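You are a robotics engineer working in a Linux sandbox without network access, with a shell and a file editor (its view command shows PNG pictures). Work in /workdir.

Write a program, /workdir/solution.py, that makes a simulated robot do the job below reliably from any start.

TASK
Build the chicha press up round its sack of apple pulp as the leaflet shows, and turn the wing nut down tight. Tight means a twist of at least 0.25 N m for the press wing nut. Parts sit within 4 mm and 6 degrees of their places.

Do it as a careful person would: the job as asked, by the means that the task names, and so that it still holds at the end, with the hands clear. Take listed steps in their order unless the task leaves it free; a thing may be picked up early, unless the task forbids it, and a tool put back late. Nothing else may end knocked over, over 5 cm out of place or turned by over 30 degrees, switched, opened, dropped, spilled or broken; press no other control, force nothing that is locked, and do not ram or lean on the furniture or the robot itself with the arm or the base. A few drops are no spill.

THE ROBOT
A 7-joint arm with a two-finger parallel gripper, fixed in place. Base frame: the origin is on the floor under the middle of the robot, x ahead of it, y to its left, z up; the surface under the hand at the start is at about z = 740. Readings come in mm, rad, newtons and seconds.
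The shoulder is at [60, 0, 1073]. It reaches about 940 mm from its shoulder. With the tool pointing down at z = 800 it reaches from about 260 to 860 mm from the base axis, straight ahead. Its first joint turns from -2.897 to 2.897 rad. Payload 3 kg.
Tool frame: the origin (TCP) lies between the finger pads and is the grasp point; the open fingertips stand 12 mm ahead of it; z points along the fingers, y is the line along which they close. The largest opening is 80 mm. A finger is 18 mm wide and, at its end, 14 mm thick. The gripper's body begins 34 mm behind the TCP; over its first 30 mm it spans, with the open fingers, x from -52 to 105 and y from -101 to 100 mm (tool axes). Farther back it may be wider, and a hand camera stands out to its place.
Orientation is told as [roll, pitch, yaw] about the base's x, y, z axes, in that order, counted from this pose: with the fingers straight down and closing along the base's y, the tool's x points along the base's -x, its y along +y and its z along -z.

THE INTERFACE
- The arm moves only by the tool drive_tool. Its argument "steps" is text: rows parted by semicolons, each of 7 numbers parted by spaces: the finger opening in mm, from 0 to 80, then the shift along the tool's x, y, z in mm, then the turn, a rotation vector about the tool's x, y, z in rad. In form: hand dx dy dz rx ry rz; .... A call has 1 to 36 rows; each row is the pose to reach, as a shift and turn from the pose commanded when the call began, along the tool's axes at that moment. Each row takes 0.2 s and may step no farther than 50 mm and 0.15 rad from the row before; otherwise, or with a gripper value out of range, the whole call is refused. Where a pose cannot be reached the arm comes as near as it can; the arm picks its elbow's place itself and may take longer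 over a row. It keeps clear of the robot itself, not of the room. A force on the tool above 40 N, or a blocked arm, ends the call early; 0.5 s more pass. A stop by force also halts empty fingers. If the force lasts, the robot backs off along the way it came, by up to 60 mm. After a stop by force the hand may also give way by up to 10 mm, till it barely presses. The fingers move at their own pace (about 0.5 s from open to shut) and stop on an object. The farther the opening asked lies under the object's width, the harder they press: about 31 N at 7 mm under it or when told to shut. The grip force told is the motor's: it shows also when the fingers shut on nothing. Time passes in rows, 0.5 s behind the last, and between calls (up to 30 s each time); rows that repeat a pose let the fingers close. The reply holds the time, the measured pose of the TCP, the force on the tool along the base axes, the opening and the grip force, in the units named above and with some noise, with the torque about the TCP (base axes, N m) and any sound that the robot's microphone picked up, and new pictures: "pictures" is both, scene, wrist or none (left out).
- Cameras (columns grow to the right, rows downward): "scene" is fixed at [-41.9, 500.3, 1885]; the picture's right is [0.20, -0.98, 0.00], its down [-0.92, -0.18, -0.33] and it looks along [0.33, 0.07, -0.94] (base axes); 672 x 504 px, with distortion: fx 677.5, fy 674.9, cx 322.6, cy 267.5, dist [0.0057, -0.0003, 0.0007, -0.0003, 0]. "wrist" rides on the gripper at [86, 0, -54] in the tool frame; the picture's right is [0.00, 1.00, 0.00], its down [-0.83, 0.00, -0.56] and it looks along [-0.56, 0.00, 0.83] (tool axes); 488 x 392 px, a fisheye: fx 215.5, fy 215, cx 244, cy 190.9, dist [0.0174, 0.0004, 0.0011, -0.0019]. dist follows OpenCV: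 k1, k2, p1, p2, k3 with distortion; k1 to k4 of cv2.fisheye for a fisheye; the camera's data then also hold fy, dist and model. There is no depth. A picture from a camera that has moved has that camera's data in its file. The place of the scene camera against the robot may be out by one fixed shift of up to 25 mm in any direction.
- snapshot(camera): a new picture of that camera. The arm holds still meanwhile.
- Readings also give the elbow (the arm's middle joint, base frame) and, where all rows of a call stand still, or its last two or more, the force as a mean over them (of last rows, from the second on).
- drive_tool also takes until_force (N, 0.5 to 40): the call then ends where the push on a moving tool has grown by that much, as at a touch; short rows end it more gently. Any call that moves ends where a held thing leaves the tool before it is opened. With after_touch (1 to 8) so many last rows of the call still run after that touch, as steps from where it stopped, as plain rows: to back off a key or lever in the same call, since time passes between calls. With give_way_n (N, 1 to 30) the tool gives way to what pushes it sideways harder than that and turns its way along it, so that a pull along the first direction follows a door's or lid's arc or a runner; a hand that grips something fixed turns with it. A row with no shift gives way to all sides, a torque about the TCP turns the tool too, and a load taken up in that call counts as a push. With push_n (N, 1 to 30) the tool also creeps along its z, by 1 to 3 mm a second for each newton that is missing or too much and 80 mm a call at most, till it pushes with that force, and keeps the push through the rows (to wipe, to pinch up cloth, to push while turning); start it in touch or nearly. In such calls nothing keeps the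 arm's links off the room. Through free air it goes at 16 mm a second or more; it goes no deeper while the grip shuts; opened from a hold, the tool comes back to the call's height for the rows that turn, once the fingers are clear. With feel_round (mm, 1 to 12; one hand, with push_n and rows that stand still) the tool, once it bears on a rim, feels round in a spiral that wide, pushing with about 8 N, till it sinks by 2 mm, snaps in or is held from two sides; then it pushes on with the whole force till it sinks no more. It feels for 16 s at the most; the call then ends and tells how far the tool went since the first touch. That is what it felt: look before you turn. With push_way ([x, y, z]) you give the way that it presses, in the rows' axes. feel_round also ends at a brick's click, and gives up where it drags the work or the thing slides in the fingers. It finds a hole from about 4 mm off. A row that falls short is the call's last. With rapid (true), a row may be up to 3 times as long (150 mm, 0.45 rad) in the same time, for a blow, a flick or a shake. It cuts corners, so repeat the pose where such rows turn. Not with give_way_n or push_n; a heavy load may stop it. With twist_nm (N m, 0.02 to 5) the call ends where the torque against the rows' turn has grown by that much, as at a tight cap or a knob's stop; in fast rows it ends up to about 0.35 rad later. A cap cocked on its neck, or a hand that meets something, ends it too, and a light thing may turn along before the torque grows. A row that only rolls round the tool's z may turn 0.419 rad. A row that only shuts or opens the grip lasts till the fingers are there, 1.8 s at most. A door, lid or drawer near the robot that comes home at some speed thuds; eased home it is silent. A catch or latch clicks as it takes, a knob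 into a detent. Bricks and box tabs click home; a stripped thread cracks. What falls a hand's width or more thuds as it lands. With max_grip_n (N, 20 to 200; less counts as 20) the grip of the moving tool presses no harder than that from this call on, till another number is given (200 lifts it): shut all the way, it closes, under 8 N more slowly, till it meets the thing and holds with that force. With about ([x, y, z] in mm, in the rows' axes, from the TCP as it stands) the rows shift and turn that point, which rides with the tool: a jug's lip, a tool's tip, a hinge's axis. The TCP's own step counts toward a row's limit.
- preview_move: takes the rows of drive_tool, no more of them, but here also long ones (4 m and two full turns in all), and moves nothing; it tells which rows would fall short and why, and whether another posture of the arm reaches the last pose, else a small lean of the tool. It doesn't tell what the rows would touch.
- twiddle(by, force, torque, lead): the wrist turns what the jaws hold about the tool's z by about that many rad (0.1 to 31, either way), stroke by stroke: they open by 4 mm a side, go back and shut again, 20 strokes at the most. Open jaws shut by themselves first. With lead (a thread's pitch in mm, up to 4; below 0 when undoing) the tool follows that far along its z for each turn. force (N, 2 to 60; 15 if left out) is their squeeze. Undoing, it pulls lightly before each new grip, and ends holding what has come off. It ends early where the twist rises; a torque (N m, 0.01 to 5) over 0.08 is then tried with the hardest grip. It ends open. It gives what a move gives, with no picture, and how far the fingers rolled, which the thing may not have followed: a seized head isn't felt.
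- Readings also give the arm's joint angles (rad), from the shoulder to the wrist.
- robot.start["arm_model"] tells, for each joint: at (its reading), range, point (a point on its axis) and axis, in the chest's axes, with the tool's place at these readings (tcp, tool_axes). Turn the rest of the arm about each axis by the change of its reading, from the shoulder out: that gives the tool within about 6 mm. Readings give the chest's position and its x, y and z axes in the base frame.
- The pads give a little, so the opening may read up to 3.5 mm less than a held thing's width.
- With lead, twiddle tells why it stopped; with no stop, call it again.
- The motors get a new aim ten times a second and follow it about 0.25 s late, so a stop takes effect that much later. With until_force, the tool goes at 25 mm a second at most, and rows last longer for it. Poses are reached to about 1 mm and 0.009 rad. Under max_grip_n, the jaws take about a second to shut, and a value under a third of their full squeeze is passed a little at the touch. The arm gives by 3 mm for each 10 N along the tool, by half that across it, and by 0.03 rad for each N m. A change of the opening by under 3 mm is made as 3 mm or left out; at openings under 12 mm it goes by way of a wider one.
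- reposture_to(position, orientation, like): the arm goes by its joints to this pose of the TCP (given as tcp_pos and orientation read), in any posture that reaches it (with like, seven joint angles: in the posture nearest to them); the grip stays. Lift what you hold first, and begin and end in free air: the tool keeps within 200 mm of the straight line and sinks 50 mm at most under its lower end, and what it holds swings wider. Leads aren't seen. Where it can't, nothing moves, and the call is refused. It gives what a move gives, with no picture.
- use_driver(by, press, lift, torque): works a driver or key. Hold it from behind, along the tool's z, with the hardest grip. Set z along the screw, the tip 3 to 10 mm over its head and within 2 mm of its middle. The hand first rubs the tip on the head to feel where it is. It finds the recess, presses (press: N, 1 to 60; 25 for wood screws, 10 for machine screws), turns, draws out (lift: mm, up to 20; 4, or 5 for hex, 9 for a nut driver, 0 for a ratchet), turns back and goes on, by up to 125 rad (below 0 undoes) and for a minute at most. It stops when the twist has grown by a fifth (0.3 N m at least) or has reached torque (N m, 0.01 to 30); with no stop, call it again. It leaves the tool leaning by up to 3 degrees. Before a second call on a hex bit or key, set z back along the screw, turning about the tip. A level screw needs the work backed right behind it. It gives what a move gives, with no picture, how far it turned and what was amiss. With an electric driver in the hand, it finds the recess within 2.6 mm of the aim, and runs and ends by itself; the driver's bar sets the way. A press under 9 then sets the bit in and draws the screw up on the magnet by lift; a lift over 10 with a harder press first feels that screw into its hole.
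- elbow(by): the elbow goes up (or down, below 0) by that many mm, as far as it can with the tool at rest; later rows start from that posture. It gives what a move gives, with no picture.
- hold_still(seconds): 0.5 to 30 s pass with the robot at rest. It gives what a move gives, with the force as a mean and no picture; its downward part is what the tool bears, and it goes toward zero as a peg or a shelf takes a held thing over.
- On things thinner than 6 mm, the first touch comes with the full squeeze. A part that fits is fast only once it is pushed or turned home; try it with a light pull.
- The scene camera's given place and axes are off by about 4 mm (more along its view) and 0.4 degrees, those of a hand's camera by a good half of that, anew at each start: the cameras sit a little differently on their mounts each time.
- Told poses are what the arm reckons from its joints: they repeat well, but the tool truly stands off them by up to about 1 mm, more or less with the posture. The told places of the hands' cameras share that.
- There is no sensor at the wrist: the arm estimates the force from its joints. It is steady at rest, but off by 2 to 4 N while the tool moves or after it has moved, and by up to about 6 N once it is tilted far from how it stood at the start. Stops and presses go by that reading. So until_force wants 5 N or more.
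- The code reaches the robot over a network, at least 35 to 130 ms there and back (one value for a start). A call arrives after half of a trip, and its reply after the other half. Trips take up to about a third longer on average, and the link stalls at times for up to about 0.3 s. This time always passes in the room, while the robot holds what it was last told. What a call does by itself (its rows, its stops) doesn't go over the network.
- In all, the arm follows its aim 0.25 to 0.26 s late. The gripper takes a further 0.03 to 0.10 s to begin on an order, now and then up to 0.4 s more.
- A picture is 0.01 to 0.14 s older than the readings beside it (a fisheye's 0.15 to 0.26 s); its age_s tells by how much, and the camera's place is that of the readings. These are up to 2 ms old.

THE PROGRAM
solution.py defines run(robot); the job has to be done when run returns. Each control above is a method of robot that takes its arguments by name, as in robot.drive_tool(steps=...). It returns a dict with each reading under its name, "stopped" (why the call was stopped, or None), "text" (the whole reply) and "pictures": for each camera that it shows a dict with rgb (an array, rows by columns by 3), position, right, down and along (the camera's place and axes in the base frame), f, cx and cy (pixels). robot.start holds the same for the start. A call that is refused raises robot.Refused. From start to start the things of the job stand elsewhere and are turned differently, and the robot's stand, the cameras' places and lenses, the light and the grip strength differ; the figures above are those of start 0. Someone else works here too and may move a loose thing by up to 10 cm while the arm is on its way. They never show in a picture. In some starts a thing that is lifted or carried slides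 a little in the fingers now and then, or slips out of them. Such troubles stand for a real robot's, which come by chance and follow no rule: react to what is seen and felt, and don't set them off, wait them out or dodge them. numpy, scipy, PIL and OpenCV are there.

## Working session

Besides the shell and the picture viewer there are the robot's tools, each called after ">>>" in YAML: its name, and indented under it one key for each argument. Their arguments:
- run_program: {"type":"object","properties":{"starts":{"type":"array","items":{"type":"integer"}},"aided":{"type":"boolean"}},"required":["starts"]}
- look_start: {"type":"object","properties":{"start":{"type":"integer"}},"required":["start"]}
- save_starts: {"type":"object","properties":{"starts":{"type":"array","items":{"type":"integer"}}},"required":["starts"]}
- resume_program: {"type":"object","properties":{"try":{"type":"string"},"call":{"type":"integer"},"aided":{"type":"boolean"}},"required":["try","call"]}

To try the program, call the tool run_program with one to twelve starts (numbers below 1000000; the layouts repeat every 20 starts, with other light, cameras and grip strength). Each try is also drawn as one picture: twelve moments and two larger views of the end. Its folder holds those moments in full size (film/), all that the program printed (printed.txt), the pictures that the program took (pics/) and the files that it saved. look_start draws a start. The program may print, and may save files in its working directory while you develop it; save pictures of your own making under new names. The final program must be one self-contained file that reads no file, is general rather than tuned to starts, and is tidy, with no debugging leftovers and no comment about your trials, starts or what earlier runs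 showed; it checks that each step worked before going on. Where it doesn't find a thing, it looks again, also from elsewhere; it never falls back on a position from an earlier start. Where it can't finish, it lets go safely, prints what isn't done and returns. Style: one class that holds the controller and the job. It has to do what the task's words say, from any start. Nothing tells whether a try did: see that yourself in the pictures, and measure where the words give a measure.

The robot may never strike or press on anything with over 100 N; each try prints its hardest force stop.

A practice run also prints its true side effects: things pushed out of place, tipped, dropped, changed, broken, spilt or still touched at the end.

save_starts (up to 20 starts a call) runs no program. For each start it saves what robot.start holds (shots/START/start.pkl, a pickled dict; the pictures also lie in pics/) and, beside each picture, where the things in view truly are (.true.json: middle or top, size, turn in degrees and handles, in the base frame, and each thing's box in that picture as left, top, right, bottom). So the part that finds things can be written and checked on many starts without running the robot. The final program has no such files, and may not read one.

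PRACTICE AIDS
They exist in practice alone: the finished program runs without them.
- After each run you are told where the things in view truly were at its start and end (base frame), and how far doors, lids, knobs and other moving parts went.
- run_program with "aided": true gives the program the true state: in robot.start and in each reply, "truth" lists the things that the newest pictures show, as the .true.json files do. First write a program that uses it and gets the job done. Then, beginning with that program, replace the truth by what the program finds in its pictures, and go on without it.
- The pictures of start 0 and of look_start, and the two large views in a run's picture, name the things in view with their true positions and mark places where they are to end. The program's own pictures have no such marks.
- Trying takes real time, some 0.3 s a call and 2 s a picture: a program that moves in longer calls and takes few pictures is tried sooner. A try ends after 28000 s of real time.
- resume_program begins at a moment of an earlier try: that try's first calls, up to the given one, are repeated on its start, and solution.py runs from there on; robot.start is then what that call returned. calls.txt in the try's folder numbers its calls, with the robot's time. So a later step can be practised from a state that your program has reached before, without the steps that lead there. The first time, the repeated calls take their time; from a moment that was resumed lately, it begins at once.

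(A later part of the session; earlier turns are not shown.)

```bash
cd /workdir && cat src/50_job.py
```

```text
    # ------------------------------------------------------------------ handling parts

    def track(self, part, views):
        """Refits a part that is about to be taken."""
        before = part.pose
        self.fit(part, views, FLAT if self.lies_flat(part) else FREE / 2, (5, 3, 2, 1.5))
        if self.rating(part, views[-1:]) < 0.3 or np.linalg.norm(part.pose[1] - before[1]) > 6:
            self.forget(part)
            raise Trouble(f'the {part.kind} is not where it was')

    def pick(self, plan):
        part, grip, views = plan.part, compose(inverse(plan.start.part), plan.start.tool), []
        part.pose = plan.start.part
        self.travel(self.above(plan.start.tool, 80), plan.start.opening)
        for rise in (28, 0):
            views.append(self.look())
            self.track(part, views)
            goal = self.above(compose(part.pose, grip), rise)
            touched = self.drive([goal, goal], 5, until_force=7)
            if touched and (rise or np.linalg.norm(self.tool[1] - goal[1]) > 2.5):
                raise Trouble(f'the fingers met something on their way to the {part.kind}')
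        if not touched:
            self.settle(goal)
        self.grip(part, inverse(plan.grasp.pose), plan.grasp.width)
        aside = self.way_out(goal)
        self.carry([shifted(self.above(goal, rise), aside) for rise in ((4, 28, 50) if aside.any() else (28, 50))], 14)
        self.check_hold()

    def way_out(self, pose):
        """The shift that draws the held part out from under whatever is over it."""
        cloud = self.cloud()

        def gap(shift):
            return min(self.free_gap(shifted(self.above(pose, rise), shift), cloud) for rise in range(4, 80, 8))
        if gap(0 * X) > -1.5:
            return 0 * X
        shifts = [0 * X] + [length * turn(k * np.pi / 4 * Z) @ X for length in (15, 30, 45) for k in range(8)]
        return max(shifts, key=lambda shift: min(gap(shift), 3) - 0.03 * np.linalg.norm(shift))

    def grip(self, part, pose, width):
        """Shuts the fingers on a part that has this pose in the tool's frame."""
        before = self.asked
        self.set_opening(0)
        if not -5 < self.opening - width < 4:
            self.set_opening(before)
            raise Trouble(f'the fingers did not close on the {part.kind}')
        self.held = Record(part=part, pose=pose, width=width)

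    def let_go(self, opening, rise=50):
        self.held = None
        self.set_opening(opening)
        self.drive([self.above(self.tool, 28), self.above(self.tool, rise)], 14)

    def carry(self, poses, pace, **limits):
        if self.drive(poses, pace, **limits):
            raise Trouble(f'the {self.held.part.kind} did not get through ({self.reply["stopped"]})')

    def still_holds(self):
        return self.opening > self.held.width - 6

    def check_hold(self):
        """Finds how the held part sits in the fingers."""
        if not self.still_holds():
            raise Trouble(f'the {self.held.part.kind} slipped out of the fingers')
        part, views = self.held.part, [self.look()]
        starts, tries = [part.pose, part.pose, *self.swung_poses(part, views)], []
        for k, pose in enumerate(starts):
            part.pose = pose
            self.fit(part, views, IN_HAND, (14, 10, 7, 5, 3, 2, 1.5) if k == 1 else (4, 3, 2, 1.5), self.tool)
            match = self.match(part, views)
            edges = match.edges - (0, 0.05, 0.17)[min(k, 2)] * max(1, np.sqrt(20 / (match.amount + 1)))
            tries.append((edges + 0.2 * match.colour, -k, edges, part.pose))
        edges, part.pose = max(tries)[2:]
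        if edges < 0.33:
            self.hunt(part, views, IN_HAND * (2, 1, 2, 1, 3, 1), self.tool)
        self.held.pose = compose(inverse(self.tool), part.pose)

    def swung_poses(self, part, views):
        """The likeliest poses of a held part that has slid down and swung round between the pads."""
        (_, closing, along), pads = self.tool[0].T, self.tool[1] + 6 * self.tool[0][:, 2]
        down = unit(closing[2] * closing - Z + 0.01 * along)
        poses = [compose((turn(angle * closing), pads), shifted(part.pose, slide * down - pads))
                 for angle in np.linspace(-1.3, 1.3, 53) for slide in (0, 3, 6, 9)]
        scores = self.rate_poses(part.kind, *map(np.array, zip(*poses)), views, 150)
        return [poses[k] for k in np.argsort(-scores)[:4]]

    def tool_for(self, place, end, offset, rise, aside=0):
        """The tool's pose that has the held part so far out from its place, and so far above it."""
        return compose(shifted(end.part, offset * np.array(place.outward) + rise * Z + aside), inverse(self.held.pose))

    def insert(self, place, end):
        """Brings the held part down into a place, feeling round for the way in where it sticks."""
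        part, way = self.held.part, np.array(place.way)
        loose = self.cloud([thing for thing in self.things if thing.place or thing is self.press])
        while way[0, 1] < 125 and len(way) > 2 and self.free_gap(self.tool_for(place, end, *way[0]), loose) < 12:
            way[:-1, 1] += 20
        self.travel(self.tool_for(place, end, *way[0]))
        self.check_hold()
        if len(way) > 1:
            self.carry([self.tool_for(place, end, *step) for step in (*way, way[-1])], 5, until_force=8)
            self.check_hold()
        offset, start = way[-1]
        for aside in [0, *(turn(k * 2.4 * Z) @ place.outward * (1.2 + 0.25 * k) for k in range(8))]:
            self.settle(self.tool_for(place, end, offset, start, aside))
            self.drive([self.tool_for(place, end, offset, end.drop or -4, aside)] * 2, 2.5, until_force=7)
            rise = part.pose[1][2] - end.part[1][2]
            if rise < place.leeway:
                return
            start = rise + 3
            self.carry([shifted(self.tool, 3 * Z)], 5)
            self.check_hold()
        raise Trouble(f'the {part.kind} sticks {rise:.0f} mm above its place')

    def put(self, place):
        """Puts the held part in a place; tells whether its hold allowed that."""
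        end = self.stance_with_held(place)
        if end is None:
            return False
        part = self.held.part
        self.insert(place, end)
        if place is self.places[-1]:
            self.turn_nut()
        else:
            part.pose = end.part
        self.let_go(end.opening)
        if place.tilted:
            self.find_again(part)
        return True

    def find_again(self, part, shift=0):
        """Takes the hand off a part that has been set moving, and sees how it has come to rest."""
        self.back_off()
        self.forget(part)
        self.inspect(self.middle(part) + shift, 150)

    def set_aside(self, place):
        """Sets the held part down in the open."""
        part = self.held.part
        if not any(map(self.put, itertools.chain(self.parkings(part, place), self.tippings(part)))):
            raise Trouble(f'there is no way to set the {part.kind} down')

    def shove(self, plan):
        """Pushes a part that the fingers can't get round out into the open."""
        self.nooks.append(self.middle(plan.part))
        self.travel(self.above(plan.start, 80), 0)
        self.track(plan.part, [self.look()])
        if self.drive([self.above(plan.start, 28), plan.start], 5, until_force=7):
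            raise Trouble(f'the fingers met something beside the {plan.part.kind}')
        if self.drive([plan.end], 5, until_force=10):
            self.mishaps.append(plan.start)
        self.drive([shifted(self.tool, -6 * unit(plan.shift))], 5)
        self.find_again(plan.part, plan.shift)

    def back_off(self):
        self.drive([self.above(self.tool, 28), self.above(self.tool, np.clip(TABLE + LOOKOUT - self.tool[1][2], 28, 110))], 14)

    # ------------------------------------------------------------------ checking seats

    def seat_of(self, part, place):
        """The pose in which a part would sit in a place, turned most like it is now."""
        axes, origin = place.poses[0]
        options = axes @ self.grasps[part.kind][1]
        axes = options[(options * part.pose[0]).sum((1, 2)).argmax()]
        if part.kind in ('hoop', 'washer', 'nut'):
            axes = turn((heading(part.pose[0][:, 0]) - heading(axes[:, 0])) * Z) @ axes
        return axes, origin

    def misfit(self, part, place):
        """How far a part is from its seat in a place, as a share of the 4 mm and 6 degrees that are allowed."""
        axes, origin = self.seat_of(part, place)
        play = PLAY.get(part.kind, 1)
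        error = (self.middle(part) - axes @ part.shape.middle - origin) / (play, play, 1.25)
        return max(np.linalg.norm(error) / 4, np.linalg.norm(turn_vector(part.pose[0] @ axes.T)) / np.radians(6))

    def shows(self, part, views):
        return self.exposure(part, views) > 0.17

    def seems_seated(self, part, views, tolerance):
        seat = part.pose
        self.fit(part, views, FREE / 2, (5, 3, 2, 1.5))
        seated = self.match(part, views).edges > 0.33 and self.misfit(part, part.place) < tolerance
        part.pose = seat
        return seated

    def is_pinned(self, part):
        """Whether a part is hidden, and kept in its place, by one that came later."""
        cover = dict(stave='hoop', plate='washer').get(part.kind)
        return any(other.kind == cover and self.from_press(other.pose[1]) < 25 for other in self.things)

    def placed_parts(self, views):
        """The parts on the press that these views can tell about."""
        return [part for part in self.things if part.place and not self.is_pinned(part) and self.shows(part, views)]

    def unseated(self, views, tolerance):
        return [part for part in self.placed_parts(views) if not self.seems_seated(part, views, tolerance)]

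    def press_views(self):
        return self.circle(self.press.pose[1] + SACK_TOP * Z, 5, 255)

    def examine(self, places, views):
        """Looks on the press for the parts that are missing, first in these places."""
        guesses = [self.thing(place.kind, place.poses[0]) for place in places if self.missing(place.kind)]
        for part in guesses:
            part.score = self.hunt(part, views, FREE)
            if part.score > 0.33 and self.place_of(part) and self.is_real(part, views):
                self.things.append(part)
        for _, kind in itertools.product(range(2), self.grasps):
            self.search(kind, views, self.press.pose[1], 140, [None], guesses)
        for part in filter(self.place_of, self.loose_parts()):
            part.place = self.place_of(part)
            part.pose = self.seat_of(part, part.place)

    def place_of(self, part):
        return next((place for place in self.open_places() if place.kind == part.kind and self.misfit(part, place) < 0.8), None)

    def survey_press(self):
        """Settles by close views which parts sit in their places and what else lies on the press; centres the former."""
        views = self.press_views()
        for part in self.loose_parts():
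            if self.from_press(self.middle(part)) < 100:
                self.forget(part)
        self.examine(self.open_places()[:1], views)
        for part in self.unseated(views, 0.8):
            self.forget(part)
            self.examine([part.place], views)
        for beyond in (1, 2, 3):
            if self.strays() or not sum(self.centre(part, views, beyond) for part in self.placed_parts(views)):
                break
            views = self.press_views()

    def check_seats(self, newest):
        """Makes sure that the newest part, and those of its kind before it, sit where they were put."""
        views, count = [self.look()], len(self.open_places())
        shown = [part for part in self.placed_parts(views) if part.kind == newest.kind]
        if (newest.kind in PLAY or not any(part is newest for part in shown)
                or not all(self.seems_seated(part, views, 0.65) for part in shown)):
            self.survey_press()
        if len(self.open_places()) > count:
            raise Trouble(f'a {self.open_places()[0].kind} does not sit in its place')

    def centre(self, part, views, beyond):
        """Moves a part to the middle of the play that its place leaves it; tells whether that was needed."""
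        if part.kind not in PLAY:
            return False
        seat, middle = part.pose, self.middle(part)
        self.fit(part, views, FLAT / 3, (7, 5, 3, 2, 1.5))
        error = self.middle(part) - middle
        needed = np.linalg.norm(error) > 2.1 or np.linalg.norm(turn_vector(part.pose[0] @ seat[0].T)) > 0.06
        with contextlib.suppress(Trouble):
            if needed and part.kind == 'hoop':
                self.nudge_hoop(part, unit(error), np.linalg.norm(error) + beyond)
            elif needed:
                self.shift_home(part)
        part.pose = seat
        return needed

    def nudge_hoop(self, hoop, out, distance):
        """Pushes the hoop's wall inward with the back of a finger."""
        point, cloud = hoop.pose[1] + (77.5 + 14.5 + 40) * out + (5 + TIP) * Z, self.cloud()
        starts = [(turn((heading(out) + side) * Z) @ DOWN, point + 8 * out) for side in (-np.pi / 2, np.pi / 2)]
        costs = [self.posture(*start).strain + self.tightness(start, 80, cloud) for start in starts]
        if np.isfinite(min(costs)):
            start = starts[np.argmin(costs)]
            self.travel(self.above(start, 40), 80)
            if not self.drive([start, start], 5, until_force=7):
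                self.drive([(start[0], point - distance * out)] * 2, 2, until_force=12)
            self.drive([start, self.above(start, 40)], 10)

    def shift_home(self, part):
        """Grips a part that sits a little off its place, and moves it there."""
        plan = next(self.plans(part, [part.place]), None)
        if plan is None:
            return
        start, part.pose = plan.start.tool, plan.start.part
        home = compose(self.seat_of(part, part.place), plan.grasp.pose)
        self.travel(self.above(start, 50), plan.start.opening)
        try:
            if not self.drive([self.above(start, 28), start, start], 5, until_force=7):
                self.settle(start)
                self.grip(part, inverse(plan.grasp.pose), plan.grasp.width)
                self.drive([shifted(start, 1.5 * Z), shifted(home, 1.5 * Z), home, home], 2, until_force=10)
        finally:
            self.let_go(plan.start.opening)

    # ------------------------------------------------------------------ the wing nut

    def spin_round(self, angle, step, **limits):
        """Turns the tool clockwise round the spindle, so far in each row; tells whether it was stopped."""
        axes, arm = self.tool[0], (self.tool[1] - self.press.pose[1]) * (1, 1, 0)
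        angles = np.linspace(0, angle, int(np.ceil(abs(angle) / step)) + 1)[1:37]
        return self.send([np.r_[(turn(-a * Z) @ arm - arm) @ axes, -a * axes[2]] for a in angles], **limits)

    def turn_nut(self):
        """Turns the held nut, with a light push, as far as the wrist goes; tells whether it met resistance."""
        return self.spin_round(max(self.roll_range[1] - 1.05 - self.joints[6], 0.5), 0.12, push_n=6, twist_nm=0.3)

    def find_wings(self, nut):
        """Finds how the nut is turned and how high it sits; tells by how much that turn is not the expected one."""
        views, expected = [self.look()], heading(nut.pose[0][:, 0])
        origin = np.r_[self.press.pose[1][:2], nut.pose[1][2]]
        tries = []
        for angle in expected + np.linspace(-np.pi / 2, np.pi / 2, 49):
            nut.pose = turn(angle * Z), origin
            tries.append((self.rating(nut, views), angle))
        nut.pose = turn(max(tries)[1] * Z), origin
        self.fit(nut, views, np.array([0, 0, 2, 0, 0, 0.2]))
        if self.match(nut, views).edges < 0.3:
            raise Trouble('the wing nut does not show on the spindle')
        return abs(wrap(heading(nut.pose[0][:, 0]) - expected))

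    def straddle(self, nut, opening, lead):
        """Lowers the fingers on both sides of the hub, turned so far toward the wings, with the wrist wound back."""
        azimuth = heading(nut.pose[1] - self.shoulder)
        pose = turn((azimuth + (heading(nut.pose[0][:, 0]) - lead - azimuth) % np.pi) * Z) @ DOWN, nut.pose[1] + 18 * Z
        self.travel(shifted(pose, 30 * Z), opening)
        if self.drive([pose, pose], 6, until_force=7):
            raise Trouble('the fingers met the wings of the nut')
        self.settle(pose)

    def run_down(self, nut):
        """Gives the nut a stroke by its hub, which slips in the fingers before it can be overdone."""
        self.straddle(nut, 50, 0)
        self.grip(nut, compose(inverse(self.tool), nut.pose), 36)
        resisted = self.turn_nut()
        self.let_go(50, 36)
        return resisted

    def push_wings(self, nut):
        """Pushes the wings round with open fingers, in small steps; tells whether the nut took the full twist."""
        self.straddle(nut, 70, 0.95)
        idle, twists = self.reply['wrist_torque'][2], [0.0, 0.0]
        while min(twists[-2:]) < TWIST and len(twists) < 40 and self.joints[6] < self.roll_range[1] - 0.5:
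            self.spin_round(0.04, 0.02)
            twists.append(self.reply['wrist_torque'][2] - idle)
        self.spin_round(-0.15, 0.04)
        self.let_go(70, 36)
        return min(twists[-2:]) >= TWIST

    def tighten(self, nut):
        """Runs the nut down till its strokes stall on the washer, and then turns it tight."""
        stalls, resisted = 0, False
        for _ in range(40):
            try:
                stalls = stalls + 1 if self.find_wings(nut) > 0.3 or resisted else 0
                if stalls and nut.pose[1][2] < TABLE + WASHER_TOP + min(3 + 1.5 * stalls, 7.5):
                    if self.push_wings(nut):
                        return
                    self.find_wings(nut)
                resisted = self.run_down(nut)
            except Trouble as trouble:
                print(f'Trying again: {trouble}.')
                self.let_go(max(self.asked, 50))
                self.travel(self.vantage(nut.pose[1], self.random.uniform(-1, 2.5), 270))
        raise Failure('the wing nut does not get tight')

    # ------------------------------------------------------------------ the job

    def open_places(self):
        return [place for place in self.places if not any(thing.place is place for thing in self.things)]

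    def look_for(self, kind):
        """Searches table and press for what is missing of a kind: once, or from ever new sides if there is no other."""
        for _ in range(1 if self.loose_parts(kind) else 4):
            if self.missing(kind):
                self.take_stock(self.tour(self.random.uniform(-1.5, 1.5)))
            if self.missing(kind):
                self.survey_press()
        if self.missing(kind) and not self.loose_parts(kind):
            raise Failure(f'a {kind} is nowhere to be found')

    def strays(self):
        """The loose parts that lie on the press and in the way."""
        return [part for part in self.loose_parts() if (self.from_press(self.points_on(part)) < 78).any()]

    def candidates(self, place):
        """The parts to move next: those in the way on the press, else those of the place's kind."""
        def rank(part):
            return not self.stands(part), self.from_press(self.middle(part))
        parts = sorted(self.loose_parts(place.kind), key=rank)
        return self.strays() or [part for part in parts if not self.lying_on(part)] or [
            other for part in parts for other in self.lying_on(part)]

    def neighbours(self, parts):
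        """The other loose parts near these, the nearest first."""
        def distance(other):
            return min(np.linalg.norm(self.middle(other) - self.middle(part)) for part in parts)
        return sorted((other for other in self.loose_parts() if 0 < distance(other) < 170), key=distance)

    def attempt(self, place):
        """Brings a part to a place, or at least to where it is easier to take."""
        self.rest_arm()
        self.look_for(place.kind)
        if place not in self.open_places()[:1]:
            return
        parts = self.candidates(place)
        plan = next(self.moves(parts, place), None)
        if plan is None:
            shove = next(filter(None, (self.plan_shove(part, place) for part in parts)), None)
            if shove:
                return self.shove(shove)
            plan = next(self.moves(self.neighbours(parts), place), None)
        if plan is None:
            raise Trouble(f'the {parts[0].kind} can be neither taken nor pushed free')
        self.pick(plan)
        if not self.put(plan.place):
            self.set_aside(place)
        elif plan.place is place:
            plan.part.place = place
            self.check_seats(plan.part)

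    def recover(self, place):
        """After a mishap, gets the hand free and empty, and takes stock again."""
        point = np.r_[self.tool[1][:2], TABLE + 30]
        self.mishaps.append(self.tool)
        if self.held and not self.still_holds():
            self.forget(self.held.part)
            self.held = None
        self.back_off()
        if self.held:
            self.set_aside(place)
        self.rest_arm()
        if self.from_press(point) < 170:
            self.survey_press()
        self.inspect(point, 220)

    def rest_arm(self):
        """Brings the elbow back up, high above the table, where it has drifted aside."""
        if abs((self.reply['elbow'] - self.shoulder) @ turn(self.posture(*self.tool).joints[0] * Z) @ Y) > 60:
            self.travel(self.vantage(self.tool[1], np.clip(self.to_polar(self.tool, self.joints[6])[5], -1.5, 3)))
            self.straighten()

    def assemble(self):
        """Fills the places in their order, whatever comes in between, till the nut is on its thread; gives the nut."""
        upset = False
        while self.places[-1] in self.open_places():
            place = self.open_places()[0]
            if place.tries == 25:
                raise Failure(f'a {place.kind} could not be put in its place')
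            place.limit = AWKWARD + (0 if place.kind == 'nut' else 2 * place.tries)
            place.tries += 1
            try:
                (self.recover if upset else self.attempt)(place)
                upset = False
            except (Trouble, self.robot.Refused) as trouble:
                print(f'Trying again: {trouble}.')
                upset = True
        return next(part for part in self.things if part.place is self.places[-1])

    def withdraw(self):
        """Sets down what is still held, and takes the hand clear."""
        if self.held and self.still_holds():
            with contextlib.suppress(Trouble):
                self.back_off()
                self.set_aside(self.open_places()[0])
        if self.held:
            self.drive([shifted(self.tool, (TABLE - self.tool[1][2]) * Z)], 5, until_force=7)
            self.let_go(self.opening + 10)
        if self.tool[1][2] < TABLE + LOOKOUT - 5:
            self.back_off()

    def build(self):
        try:
            views = self.locate_press() + self.tour(0.5)
            self.calibrate(views)
            self.take_stock(views)
            self.places = self.lay_out()
            self.tighten(self.assemble())
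        except (Failure, Trouble, self.robot.Refused) as trouble:
            left = ', '.join(place.kind for place in self.open_places()) if self.places else 'all'
            print(f'Giving up: {trouble}.\nNot done: the wing nut is not tight. Parts not in place: {left or "none"}.')
        else:
            amiss = {thing.kind for thing in self.open_places() + self.unseated(self.press_views(), 1)} - {'nut'}
            print('The wing nut is tight.', f'Not in place: {", ".join(amiss)}.' if amiss else 'All parts are in place.')
        self.withdraw()


def run(robot):
    PressBuilder(robot).build()
```

```bash
cd /workdir && cp -r src src_bak7 && awk 'length>120 {print FILENAME":"FNR": "length": "$0}' src/*.py; cat ed.py; cat dev_log.py dev_truth.py dev_a.py
```

```text
src/00_head.py:247: 124:              solid((-9, 22, 23), (9, 36.4, 31)), solid((-40, 22, 23), (-33, 36.4, 31)), solid((33, 22, 23), (40, 36.4, 31))]
src/00_head.py:252: 122:         leaflet=shape([solid((-1, -210, 0), (0, 210, 297), axes=turn(-np.pi / 6 * Y), at=(0, 0, 6))], None, 14, 2 * np.pi,
src/00_head.py:304: 127:     hoop = (pinches(68.5 * X + 9.5 * Z, X, Z, 18, (9, 9.5), both_ways(15, 30, 40, 45, 50, 55), centred, (4, 6, 8, 10), (1, -1))
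src/10_arm.py:21: 127:         self.set_tool((Rotation.from_euler('xyz', reply['orientation']).as_matrix() @ DOWN, np.array(reply['tcp_pos'], float)))
src/10_arm.py:106: 126:         joints = [np.arctan2(wrist[..., 1], wrist[..., 0]), lift, 0 * lift, np.arccos(fore[..., 2]) - lift, twist, bend, roll]
src/10_arm.py:108: 128:         table = np.concatenate([np.stack([strain + strain_at_roll, reach, *joints], -1), wrist + self.shoulder, side, fore], -1)
src/10_arm.py:112: 127:         balls = np.stack([wrist, wrist + 75 * side, wrist + 65 * side - 90 * fore, wrist - 130 * fore, wrist - 230 * fore], -2)
src/10_arm.py:163: 121:             gap = min(gap, (form.cloud @ axes[2]).min() + origin[2] - TABLE, self.clearance(form, (axes, origin), cloud))
src/10_arm.py:201: 121:         """Paths up and across, and then down to a pose, with room to spare. A held part is turned first and kept low."""
src/10_arm.py:225: 131:         joints, pose = self.posture(*self.tool).joints, dict(position=self.reply['tcp_pos'], orientation=self.reply['orientation'])
src/10_arm.py:239: 129:         if stopped or np.linalg.norm(self.tool[1] - goal[1]) > 8 or np.linalg.norm(turn_vector(self.tool[0] @ goal[0].T)) > 0.08:
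src/20_vision.py:157: 121:                 shown *= np.linalg.norm(points - view.position, axis=-1) < view.depth[self.pixel_index(view, pixels)] + 8
src/20_vision.py:213: 121:         slope = np.stack([((self.project(view, points + 0.1 * e) - pixels) * normals).sum(1) for e in (X, Y, Z)], 1) * 10
src/30_search.py:73: 123:             half = normals[:, ::-1] * [-1, 1] * 5 * view.focal[0] / np.linalg.norm(points - view.position, axis=1)[:, None]
src/30_search.py:89: 126:                 vote[batch] = picture[index] * (np.linalg.norm(points[batch] - view.position, axis=1) < view.depth[index] + 2)
src/30_search.py:107: 122:         anchors, edges = self.random.choice(anchors, count), self.random.choice(form.edges[form.edges[:, 12] == 0], count)
src/30_search.py:144: 131:                 noise[:, -8:] = 0.2 * noise[:, -8:] + (lengthwise * axes[best][:, None, None, :, form.long_axis]).reshape(-1, 8, 6)
src/30_search.py:156: 122:             if other is not thing and np.linalg.norm(other.pose[1] - thing.pose[1]) < other.shape.size + thing.shape.size:
src/30_search.py:158: 125:                 inside |= np.min([gap_to(s, local) for s in other.shape.solids], 0) < (1 if other.kind == thing.kind else -2)
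src/30_search.py:209: 122:         gap = min(self.clearance(thing.shape, thing.pose, self.cloud([thing])), self.points_on(thing)[:, 2].min() - TABLE)
src/40_plan.py:12: 128:                     [(50, 42), (3, 40), (0, 28)], 18, (0, *np.arange(7, 16, 1.2))) for k in (-2, -3, -4, 5, 4, -1, 0, 1, 2, 3)),
src/40_plan.py:109: 130:                     starts[k] = self.best_stance(part, pick, k, everything, (26, 18) if levelling else (13, 7), (0,), 2 * AWKWARD)
src/40_plan.py:136: 121:                 local = (self.points_on(other)[:, None] - np.outer(np.arange(8, 60, 6), Z) - part.pose[1]) @ part.pose[0]
src/40_plan.py:137: 130:                 if min(gap_to(s, local).min() for s in part.shape.solids) < -1.4 and self.middle(other)[2] > self.middle(part)[2]:
src/40_plan.py:142: 122:         """How good points on the table are for taking a part there: in easy reach, and clear of tall things and nooks."""
src/40_plan.py:166: 131:         return [(axes, np.r_[(spot - axes @ part.shape.middle)[:2], TABLE - (part.shape.cloud @ axes[2]).min()]) for axes in turns]
src/40_plan.py:218: 122:         """Shifts by which a part can slide, a short one and the best one each way; those that free it most come first."""
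src/45_survey.py:5: 123:         """A tool pose with a point in the camera's view, at this height above the table or as near it as there is room."""
src/45_survey.py:27: 124:         return self.visit([self.vantage(point, spin, height) for spin in (spins if self.joints[6] > -0.8 else spins[::-1])])
src/45_survey.py:52: 130:         spots = [(-120, 230), (-120, 430), (130, 430), (150, 230), (190, 0), (150, -230), (130, -430), (-120, -430), (-120, -230)]
src/45_survey.py:94: 122:         points = np.vstack([np.zeros((0, 3))] + [self.loose_colour(views, colour, self.press.pose[1], 600, (8, 20, 40), 8)
src/50_job.py:156: 127:         self.drive([self.above(self.tool, 28), self.above(self.tool, np.clip(TABLE + LOOKOUT - self.tool[1][2], 28, 110))], 14)
src/50_job.py:215: 128:         return next((place for place in self.open_places() if place.kind == part.kind and self.misfit(part, place) < 0.8), None)
src/50_job.py:218: 121:         """Settles by close views which parts sit in their places and what else lies on the press; centres the former."""
src/50_job.py:474: 121:             print('The wing nut is tight.', f'Not in place: {", ".join(amiss)}.' if amiss else 'All parts are in place.')
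def sub(path, old, new):
    s=open(path).read(); assert s.count(old)==1, (path, old[:60], s.count(old)); open(path,'w').write(s.replace(old,new))
def cut(path, start, end, new):
    s=open(path).read(); assert s.count(start)==1,(start,s.count(start)); i=s.index(start); j=s.index(end,i+1) if end else len(s); open(path,'w').write(s[:i]+new+s[j:])
H,A,V,S,P,U,J=['/workdir/src/'+n+'.py' for n in '00_head 10_arm 20_vision 30_search 40_plan 45_survey 50_job'.split()]


import pickle as _pk, time as _time, traceback as _tb, os as _os
np.set_printoptions(precision=1, suppress=True, linewidth=200)
_LOG = open('log.txt', 'w')
_N = [0]
def L(*a): print(*a, file=_LOG, flush=True)
def _deg(R): return np.degrees(turn_vector(R))
def _wrap(name, before=None, after=None):
    f = getattr(PressBuilder, name)
    def g(self, *a, **k):
        st = before(self, *a, **k) if before else None
        try: r = f(self, *a, **k)
        except Trouble as e:
            L('  !!', name, e, '| call', _N[0]); raise
        if after: after(self, st, r, *a, **k)
        return r
    setattr(PressBuilder, name, g)
class _Count:
    def __init__(s, r): s.r = r; s.start = r.start; s.Refused = r.Refused; s.truth = {}
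    def __getattr__(s, n):
        def f(**k):
            _N[0] += 1
            x = getattr(s.r, n)(**k)
            if x.get('truth') is not None: s.truth = x['truth']
            t = x.get('text', '')
            snd = [l for l in t.split('\n') if 'sound' in l.lower() or 'heard' in l.lower() or 'leant' in l or 'brush' in l or 'touch' in l]
            if x.get('stopped') or snd: L('     call', _N[0], n, str(x.get('stopped'))[:70], snd, 'F', x.get('contact_force'))
            return x
        return f
def _true(self, part):
    T = getattr(self.robot, 'truth', None)
    if not T: return ''
    T = T.get('things', []) if isinstance(T, dict) else T
    m = self.middle(part); c = [t for t in T if np.linalg.norm(np.array(t['centre']) - m) < 25]
    return ' true ' + str([(t['name'][-5:], np.array(t['centre']) - m, t['yaw'], t['tilt']) for t in c])
def _dump(self, name):
    _pk.dump(dict(things=[(t.kind, t.pose, bool(t.place), t.score) for t in self.things], mount=self.mount, white=self.white, lens=self.lens,
                  shoulder=self.shoulder, roll_range=self.roll_range, seen=self.seen_on_table, call=_N[0], v=2), open(name, 'wb'))
def _stock(self): return ' '.join('%s:%d' % (k, self.missing(k)) for k in STOCK if self.missing(k)) + ' | low ' + str([(t.kind, round(float(t.score), 2), self.middle(t).round()) for t in self.loose_parts() if t.score < .6 or not self.lies_flat(t)])
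_wrap('calibrate', None, lambda s, st, r, v: L('press', s.press.pose[1], round(np.degrees(heading(s.press.pose[0][:, 0])), 1), 'mount', s.mount[:3], 'call', _N[0]))
_wrap('take_stock', None, lambda s, st, r, *a, **k: L('scanned, missing', _stock(s), 'call', _N[0], 'cpu %.0f' % _time.process_time()))
_wrap('inspect', lambda s, p, *a, **k: L(' inspect', p, 'before: missing', _stock(s)), lambda s, st, r, *a, **k: L('   -> missing', _stock(s), 'call', _N[0]))
_wrap('look', None, lambda s, st, r: setattr(s, '_view', r))
def _tilt(p): return round(np.degrees(np.arccos(min(1, -p[0][2, 2]))))
_wrap('pick', lambda s, p: (_dump(s, 'state_%04d.pkl' % _N[0]), L('PICK', p.part.kind, s.middle(p.part), 'tip %d' % np.degrees(np.arccos(p.end.part[0][2, 2].clip(-1, 1))) if p.place.tilted else '' if p.place in s.places else 'park', 'cost %.1f w%d open %d tilt %d/%d drop %.0f' % (p.cost, p.grasp.width, p.start.opening, _tilt(p.start.tool), _tilt(p.end.tool), p.end.drop), 'call', _N[0], 't', s.reply['time'], 'cpu %.0f' % _time.process_time())),
      lambda s, st, r, p: L('   held at', s.opening, 'joints', s.joints))
_wrap('track', lambda s, p, v: p.pose, lambda s, st, r, p, v: L('   track', p.pose[1] - st[1], _deg(p.pose[0] @ st[0].T), 'rate %.2f' % s.rating(p, v[-1:]), _true(s, p)))
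_wrap('check_hold', lambda s: s.held.pose, lambda s, st, r: L('   hold', compose(s.held.pose, inverse(st))[1], _deg(s.held.pose[0] @ st[0].T), 'rate %.2f' % s.rating(s.held.part, [s._view]), 'call', _N[0], _true(s, s.held.part)))
_wrap('set_opening', lambda s, w: L('   open', w, 'at', s.tool[1], 'F', s.reply['contact_force'], 'call', _N[0]) if w else None)
_wrap('put', lambda s, p: s.held.part, lambda s, st, r, p: L('   put', r, 'call', _N[0], _true(s, st)))
_wrap('check_seats', lambda s, p: _N[0], lambda s, st, r, p: L('   seated, calls', _N[0] - st, _true(s, p)))
_wrap('shove', lambda s, p: (_dump(s, 'state_%04d.pkl' % _N[0]), L('SHOVE', p.part.kind, s.middle(p.part), p.shift, 'tilt', _tilt(p.start), 'cost %.1f' % p.cost, 'call', _N[0], 'cpu %.0f' % _time.process_time())))
_wrap('recover', lambda s, p: L('RECOVER held', bool(s.held), s.opening, 'at', s.tool[1], 'call', _N[0]))
_wrap('set_aside', lambda s, p: L('  set aside', 'call', _N[0]))
_wrap('travel', None, lambda s, st, r, g, *a: L('   (posture)', s.joints - s.posture(*s.tool).joints, _N[0]) if abs(s.joints - s.posture(*s.tool).joints).max() > 0.6 else None)
_wrap('rest_arm', lambda s: _N[0], lambda s, st, r: L('   rested', s.joints, _N[0] - st) if _N[0] > st else None)
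_seems = PressBuilder.seems_seated
def _seat(self, part, views, tol):
    pose, mid = part.pose, self.middle(part); fit = self.fit; out = []
    def spy(t, v, *a, **k):
        fit(t, v, *a, **k); out[:] = self.middle(t) - mid, _deg(t.pose[0] @ pose[0].T), 'edges %.2f' % self.match(t, v).edges
    self.fit = spy
    try: r = _seems(self, part, views, tol)
    finally: del self.fit
    if not r or len(views) > 1 or part is getattr(self, '_last', None): L('   seat fit', part.kind, r, *out, _true(self, part) if len(views) > 1 else '')
    return r
PressBuilder.seems_seated = _seat
_wrap('check_seats', lambda s, p: setattr(s, '_last', p))
def _show(s, tag): L('  nut', tag, 'call', _N[0], 't', s.reply['time'], 'z %.1f' % (s.tool[1][2] - TABLE), 'yaw %.3f' % heading(-s.tool[0][:, 0]), 'q7 %.2f' % s.joints[6], 'F', s.reply['contact_force'], 'T', s.reply['wrist_torque'], 'w', s.opening)
_wrap('spin_round', None, lambda s, st, r, a, *b, **k: _show(s, 'spin %.2f %s' % (a, r)))
_wrap('find_wings', lambda s, n: n.pose, lambda s, st, r, n: L('  wings off %.2f z %.1f -> %.1f yaw %.3f' % (r, st[1][2] - TABLE, n.pose[1][2] - TABLE, heading(n.pose[0][:, 0]))))
_wrap('tighten', lambda s, n: _dump(s, 'state_%04d.pkl' % _N[0]), lambda s, st, r, n: L('TIGHT', _N[0], s.reply['time']))
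_wrap('push_wings', lambda s, n: _dump(s, 'state_%04d.pkl' % _N[0]))
def _resume(robot, path):
    d = _pk.load(open(path, 'rb'))
    b = object.__new__(PressBuilder); b.robot = robot; b.shapes, b.grasps = shapes(), grasps(); b.held = None; b.random = np.random.default_rng(0)
    b.mount, b.white, b.lens, b.shoulder, b.roll_range, b.seen_on_table = d['mount'], d['white'], d['lens'], d['shoulder'], d['roll_range'], d['seen']
    b.things = []
    for k, p, pl, sc in d['things']:
        if k == 'washer' and not d.get('v'): p = p[0], p[1] + 6 * p[0][:, 2]
        t = b.thing(k, p); t.place, t.score, t.doubtful = pl, sc, False; b.things.append(t)
        if k == 'press': b.press = t
    b.places = b.lay_out(); b.mishaps = []; b.nooks = []
    for t in b.things:
        t.place = min((q for q in b.places if q.kind == t.kind), key=lambda q: b.misfit(t, q)) if t.place else None
    _N[0] = d['call']
    b.asked = 80.0; b.note(robot.hold_still(seconds=0.5)); b.asked = min(b.opening, 80.0)
    return b
_wrap('way_out', None, lambda s, st, r, p: L('   way out', r) if r.any() else None)
_fit0 = PressBuilder.fit
def _centre(self, part, views, beyond, f=PressBuilder.centre):
    mid = self.middle(part); R = part.pose[0]
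    def spy(t, v, *a, **k):
        _fit0(self, t, v, *a, **k); L('   centre', t.kind, beyond, 'off', self.middle(t) - mid, '%.1f deg' % _deg(t.pose[0] @ R.T)[2], 'call', _N[0], _true(self, t))
    self.fit = spy
    try: return f(self, part, views, beyond)
    finally: del self.fit
PressBuilder.centre = _centre
_wrap('shift_home', lambda s, p: L('   SHIFT', p.kind, _N[0]), lambda s, st, r, p: L('   shifted', _N[0]))
_wrap('nudge_hoop', lambda s, p, *a: L('   NUDGE', _N[0]), lambda s, st, r, *a: L('   nudged', _N[0]))
_wrap('survey_press', lambda s: L(' survey press', _N[0]), lambda s, st, r: (_dump(s, 'exam_%04d.pkl' % _N[0]), L('   -> press: open', len(s.open_places()), 'missing', _stock(s), 'call', _N[0])))
_wrap('examine', None, lambda s, st, r, Q, v: L('   examine', [(q.kind, s.places.index(q), q not in s.open_places()) for q in Q], _N[0]))
_wrap('straighten', lambda s: (_N[0], s.joints - s.posture(*s.tool).joints, s.reply['time']), lambda s, st, r: L('   straight', st[1], '->', s.joints - s.posture(*s.tool).joints, 'calls', _N[0] - st[0], 'secs %.1f' % (s.reply['time'] - st[2]), 'held' if s.held else '') if _N[0] > st[0] else None)

_rng = np.random.default_rng()
_TRUTH = {}
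_wrap('look', None, lambda s, st, r: (_TRUTH.__setitem__(_N[0], (s.robot.truth, s.opening)), _N[0] % 5 or _pk.dump(_TRUTH, open('truth.pkl', 'wb'))))
_NAMES = dict(stave='stave', block='block', plate='plate', hoop='hoop', washer='washer', nut='nut')
def _strangers(b, kind):
    out = []
    for call in sorted(_TRUTH)[-4:]:
        T = _TRUTH[call][0]; T = T.get('things', []) if isinstance(T, dict) else T
        for t in T:
            c = np.array(t['centre'], float)
            if t['name'].endswith(kind) and not any(np.linalg.norm(b.middle(x) - c) < 12 for x in b.things if x.kind == kind) and not any(np.linalg.norm(o[0] - c) < 5 for o in out):
                out.append((c, 'press frame', (c - b.press.pose[1]) @ b.press.pose[0], t['yaw'], t['tilt']))
    return out
_wrap('inspect', None, lambda s, st, r, *a, **k: [L('   UNKNOWN', k, x) for k in _NAMES for x in _strangers(s, k)])

_wrap('recover', lambda s, p: _dump(s, 'rec_%04d.pkl' % _N[0]))
_wrap('withdraw', lambda s: _pk.dump(_TRUTH, open('truth.pkl', 'wb')))
_wrap('survey_press', None, lambda s, st, r: [L('   UNKNOWN', k, x) for k in _NAMES for x in _strangers(s, k)])

def run(robot):
    try:
        b = PressBuilder(_Count(robot)); b.build(); _dump(b, 'end_%04d.pkl' % _N[0]); L('END', _N[0], b.reply['time'], 'cpu %.0f' % _time.process_time())
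    except Exception:
        L(_tb.format_exc())
```

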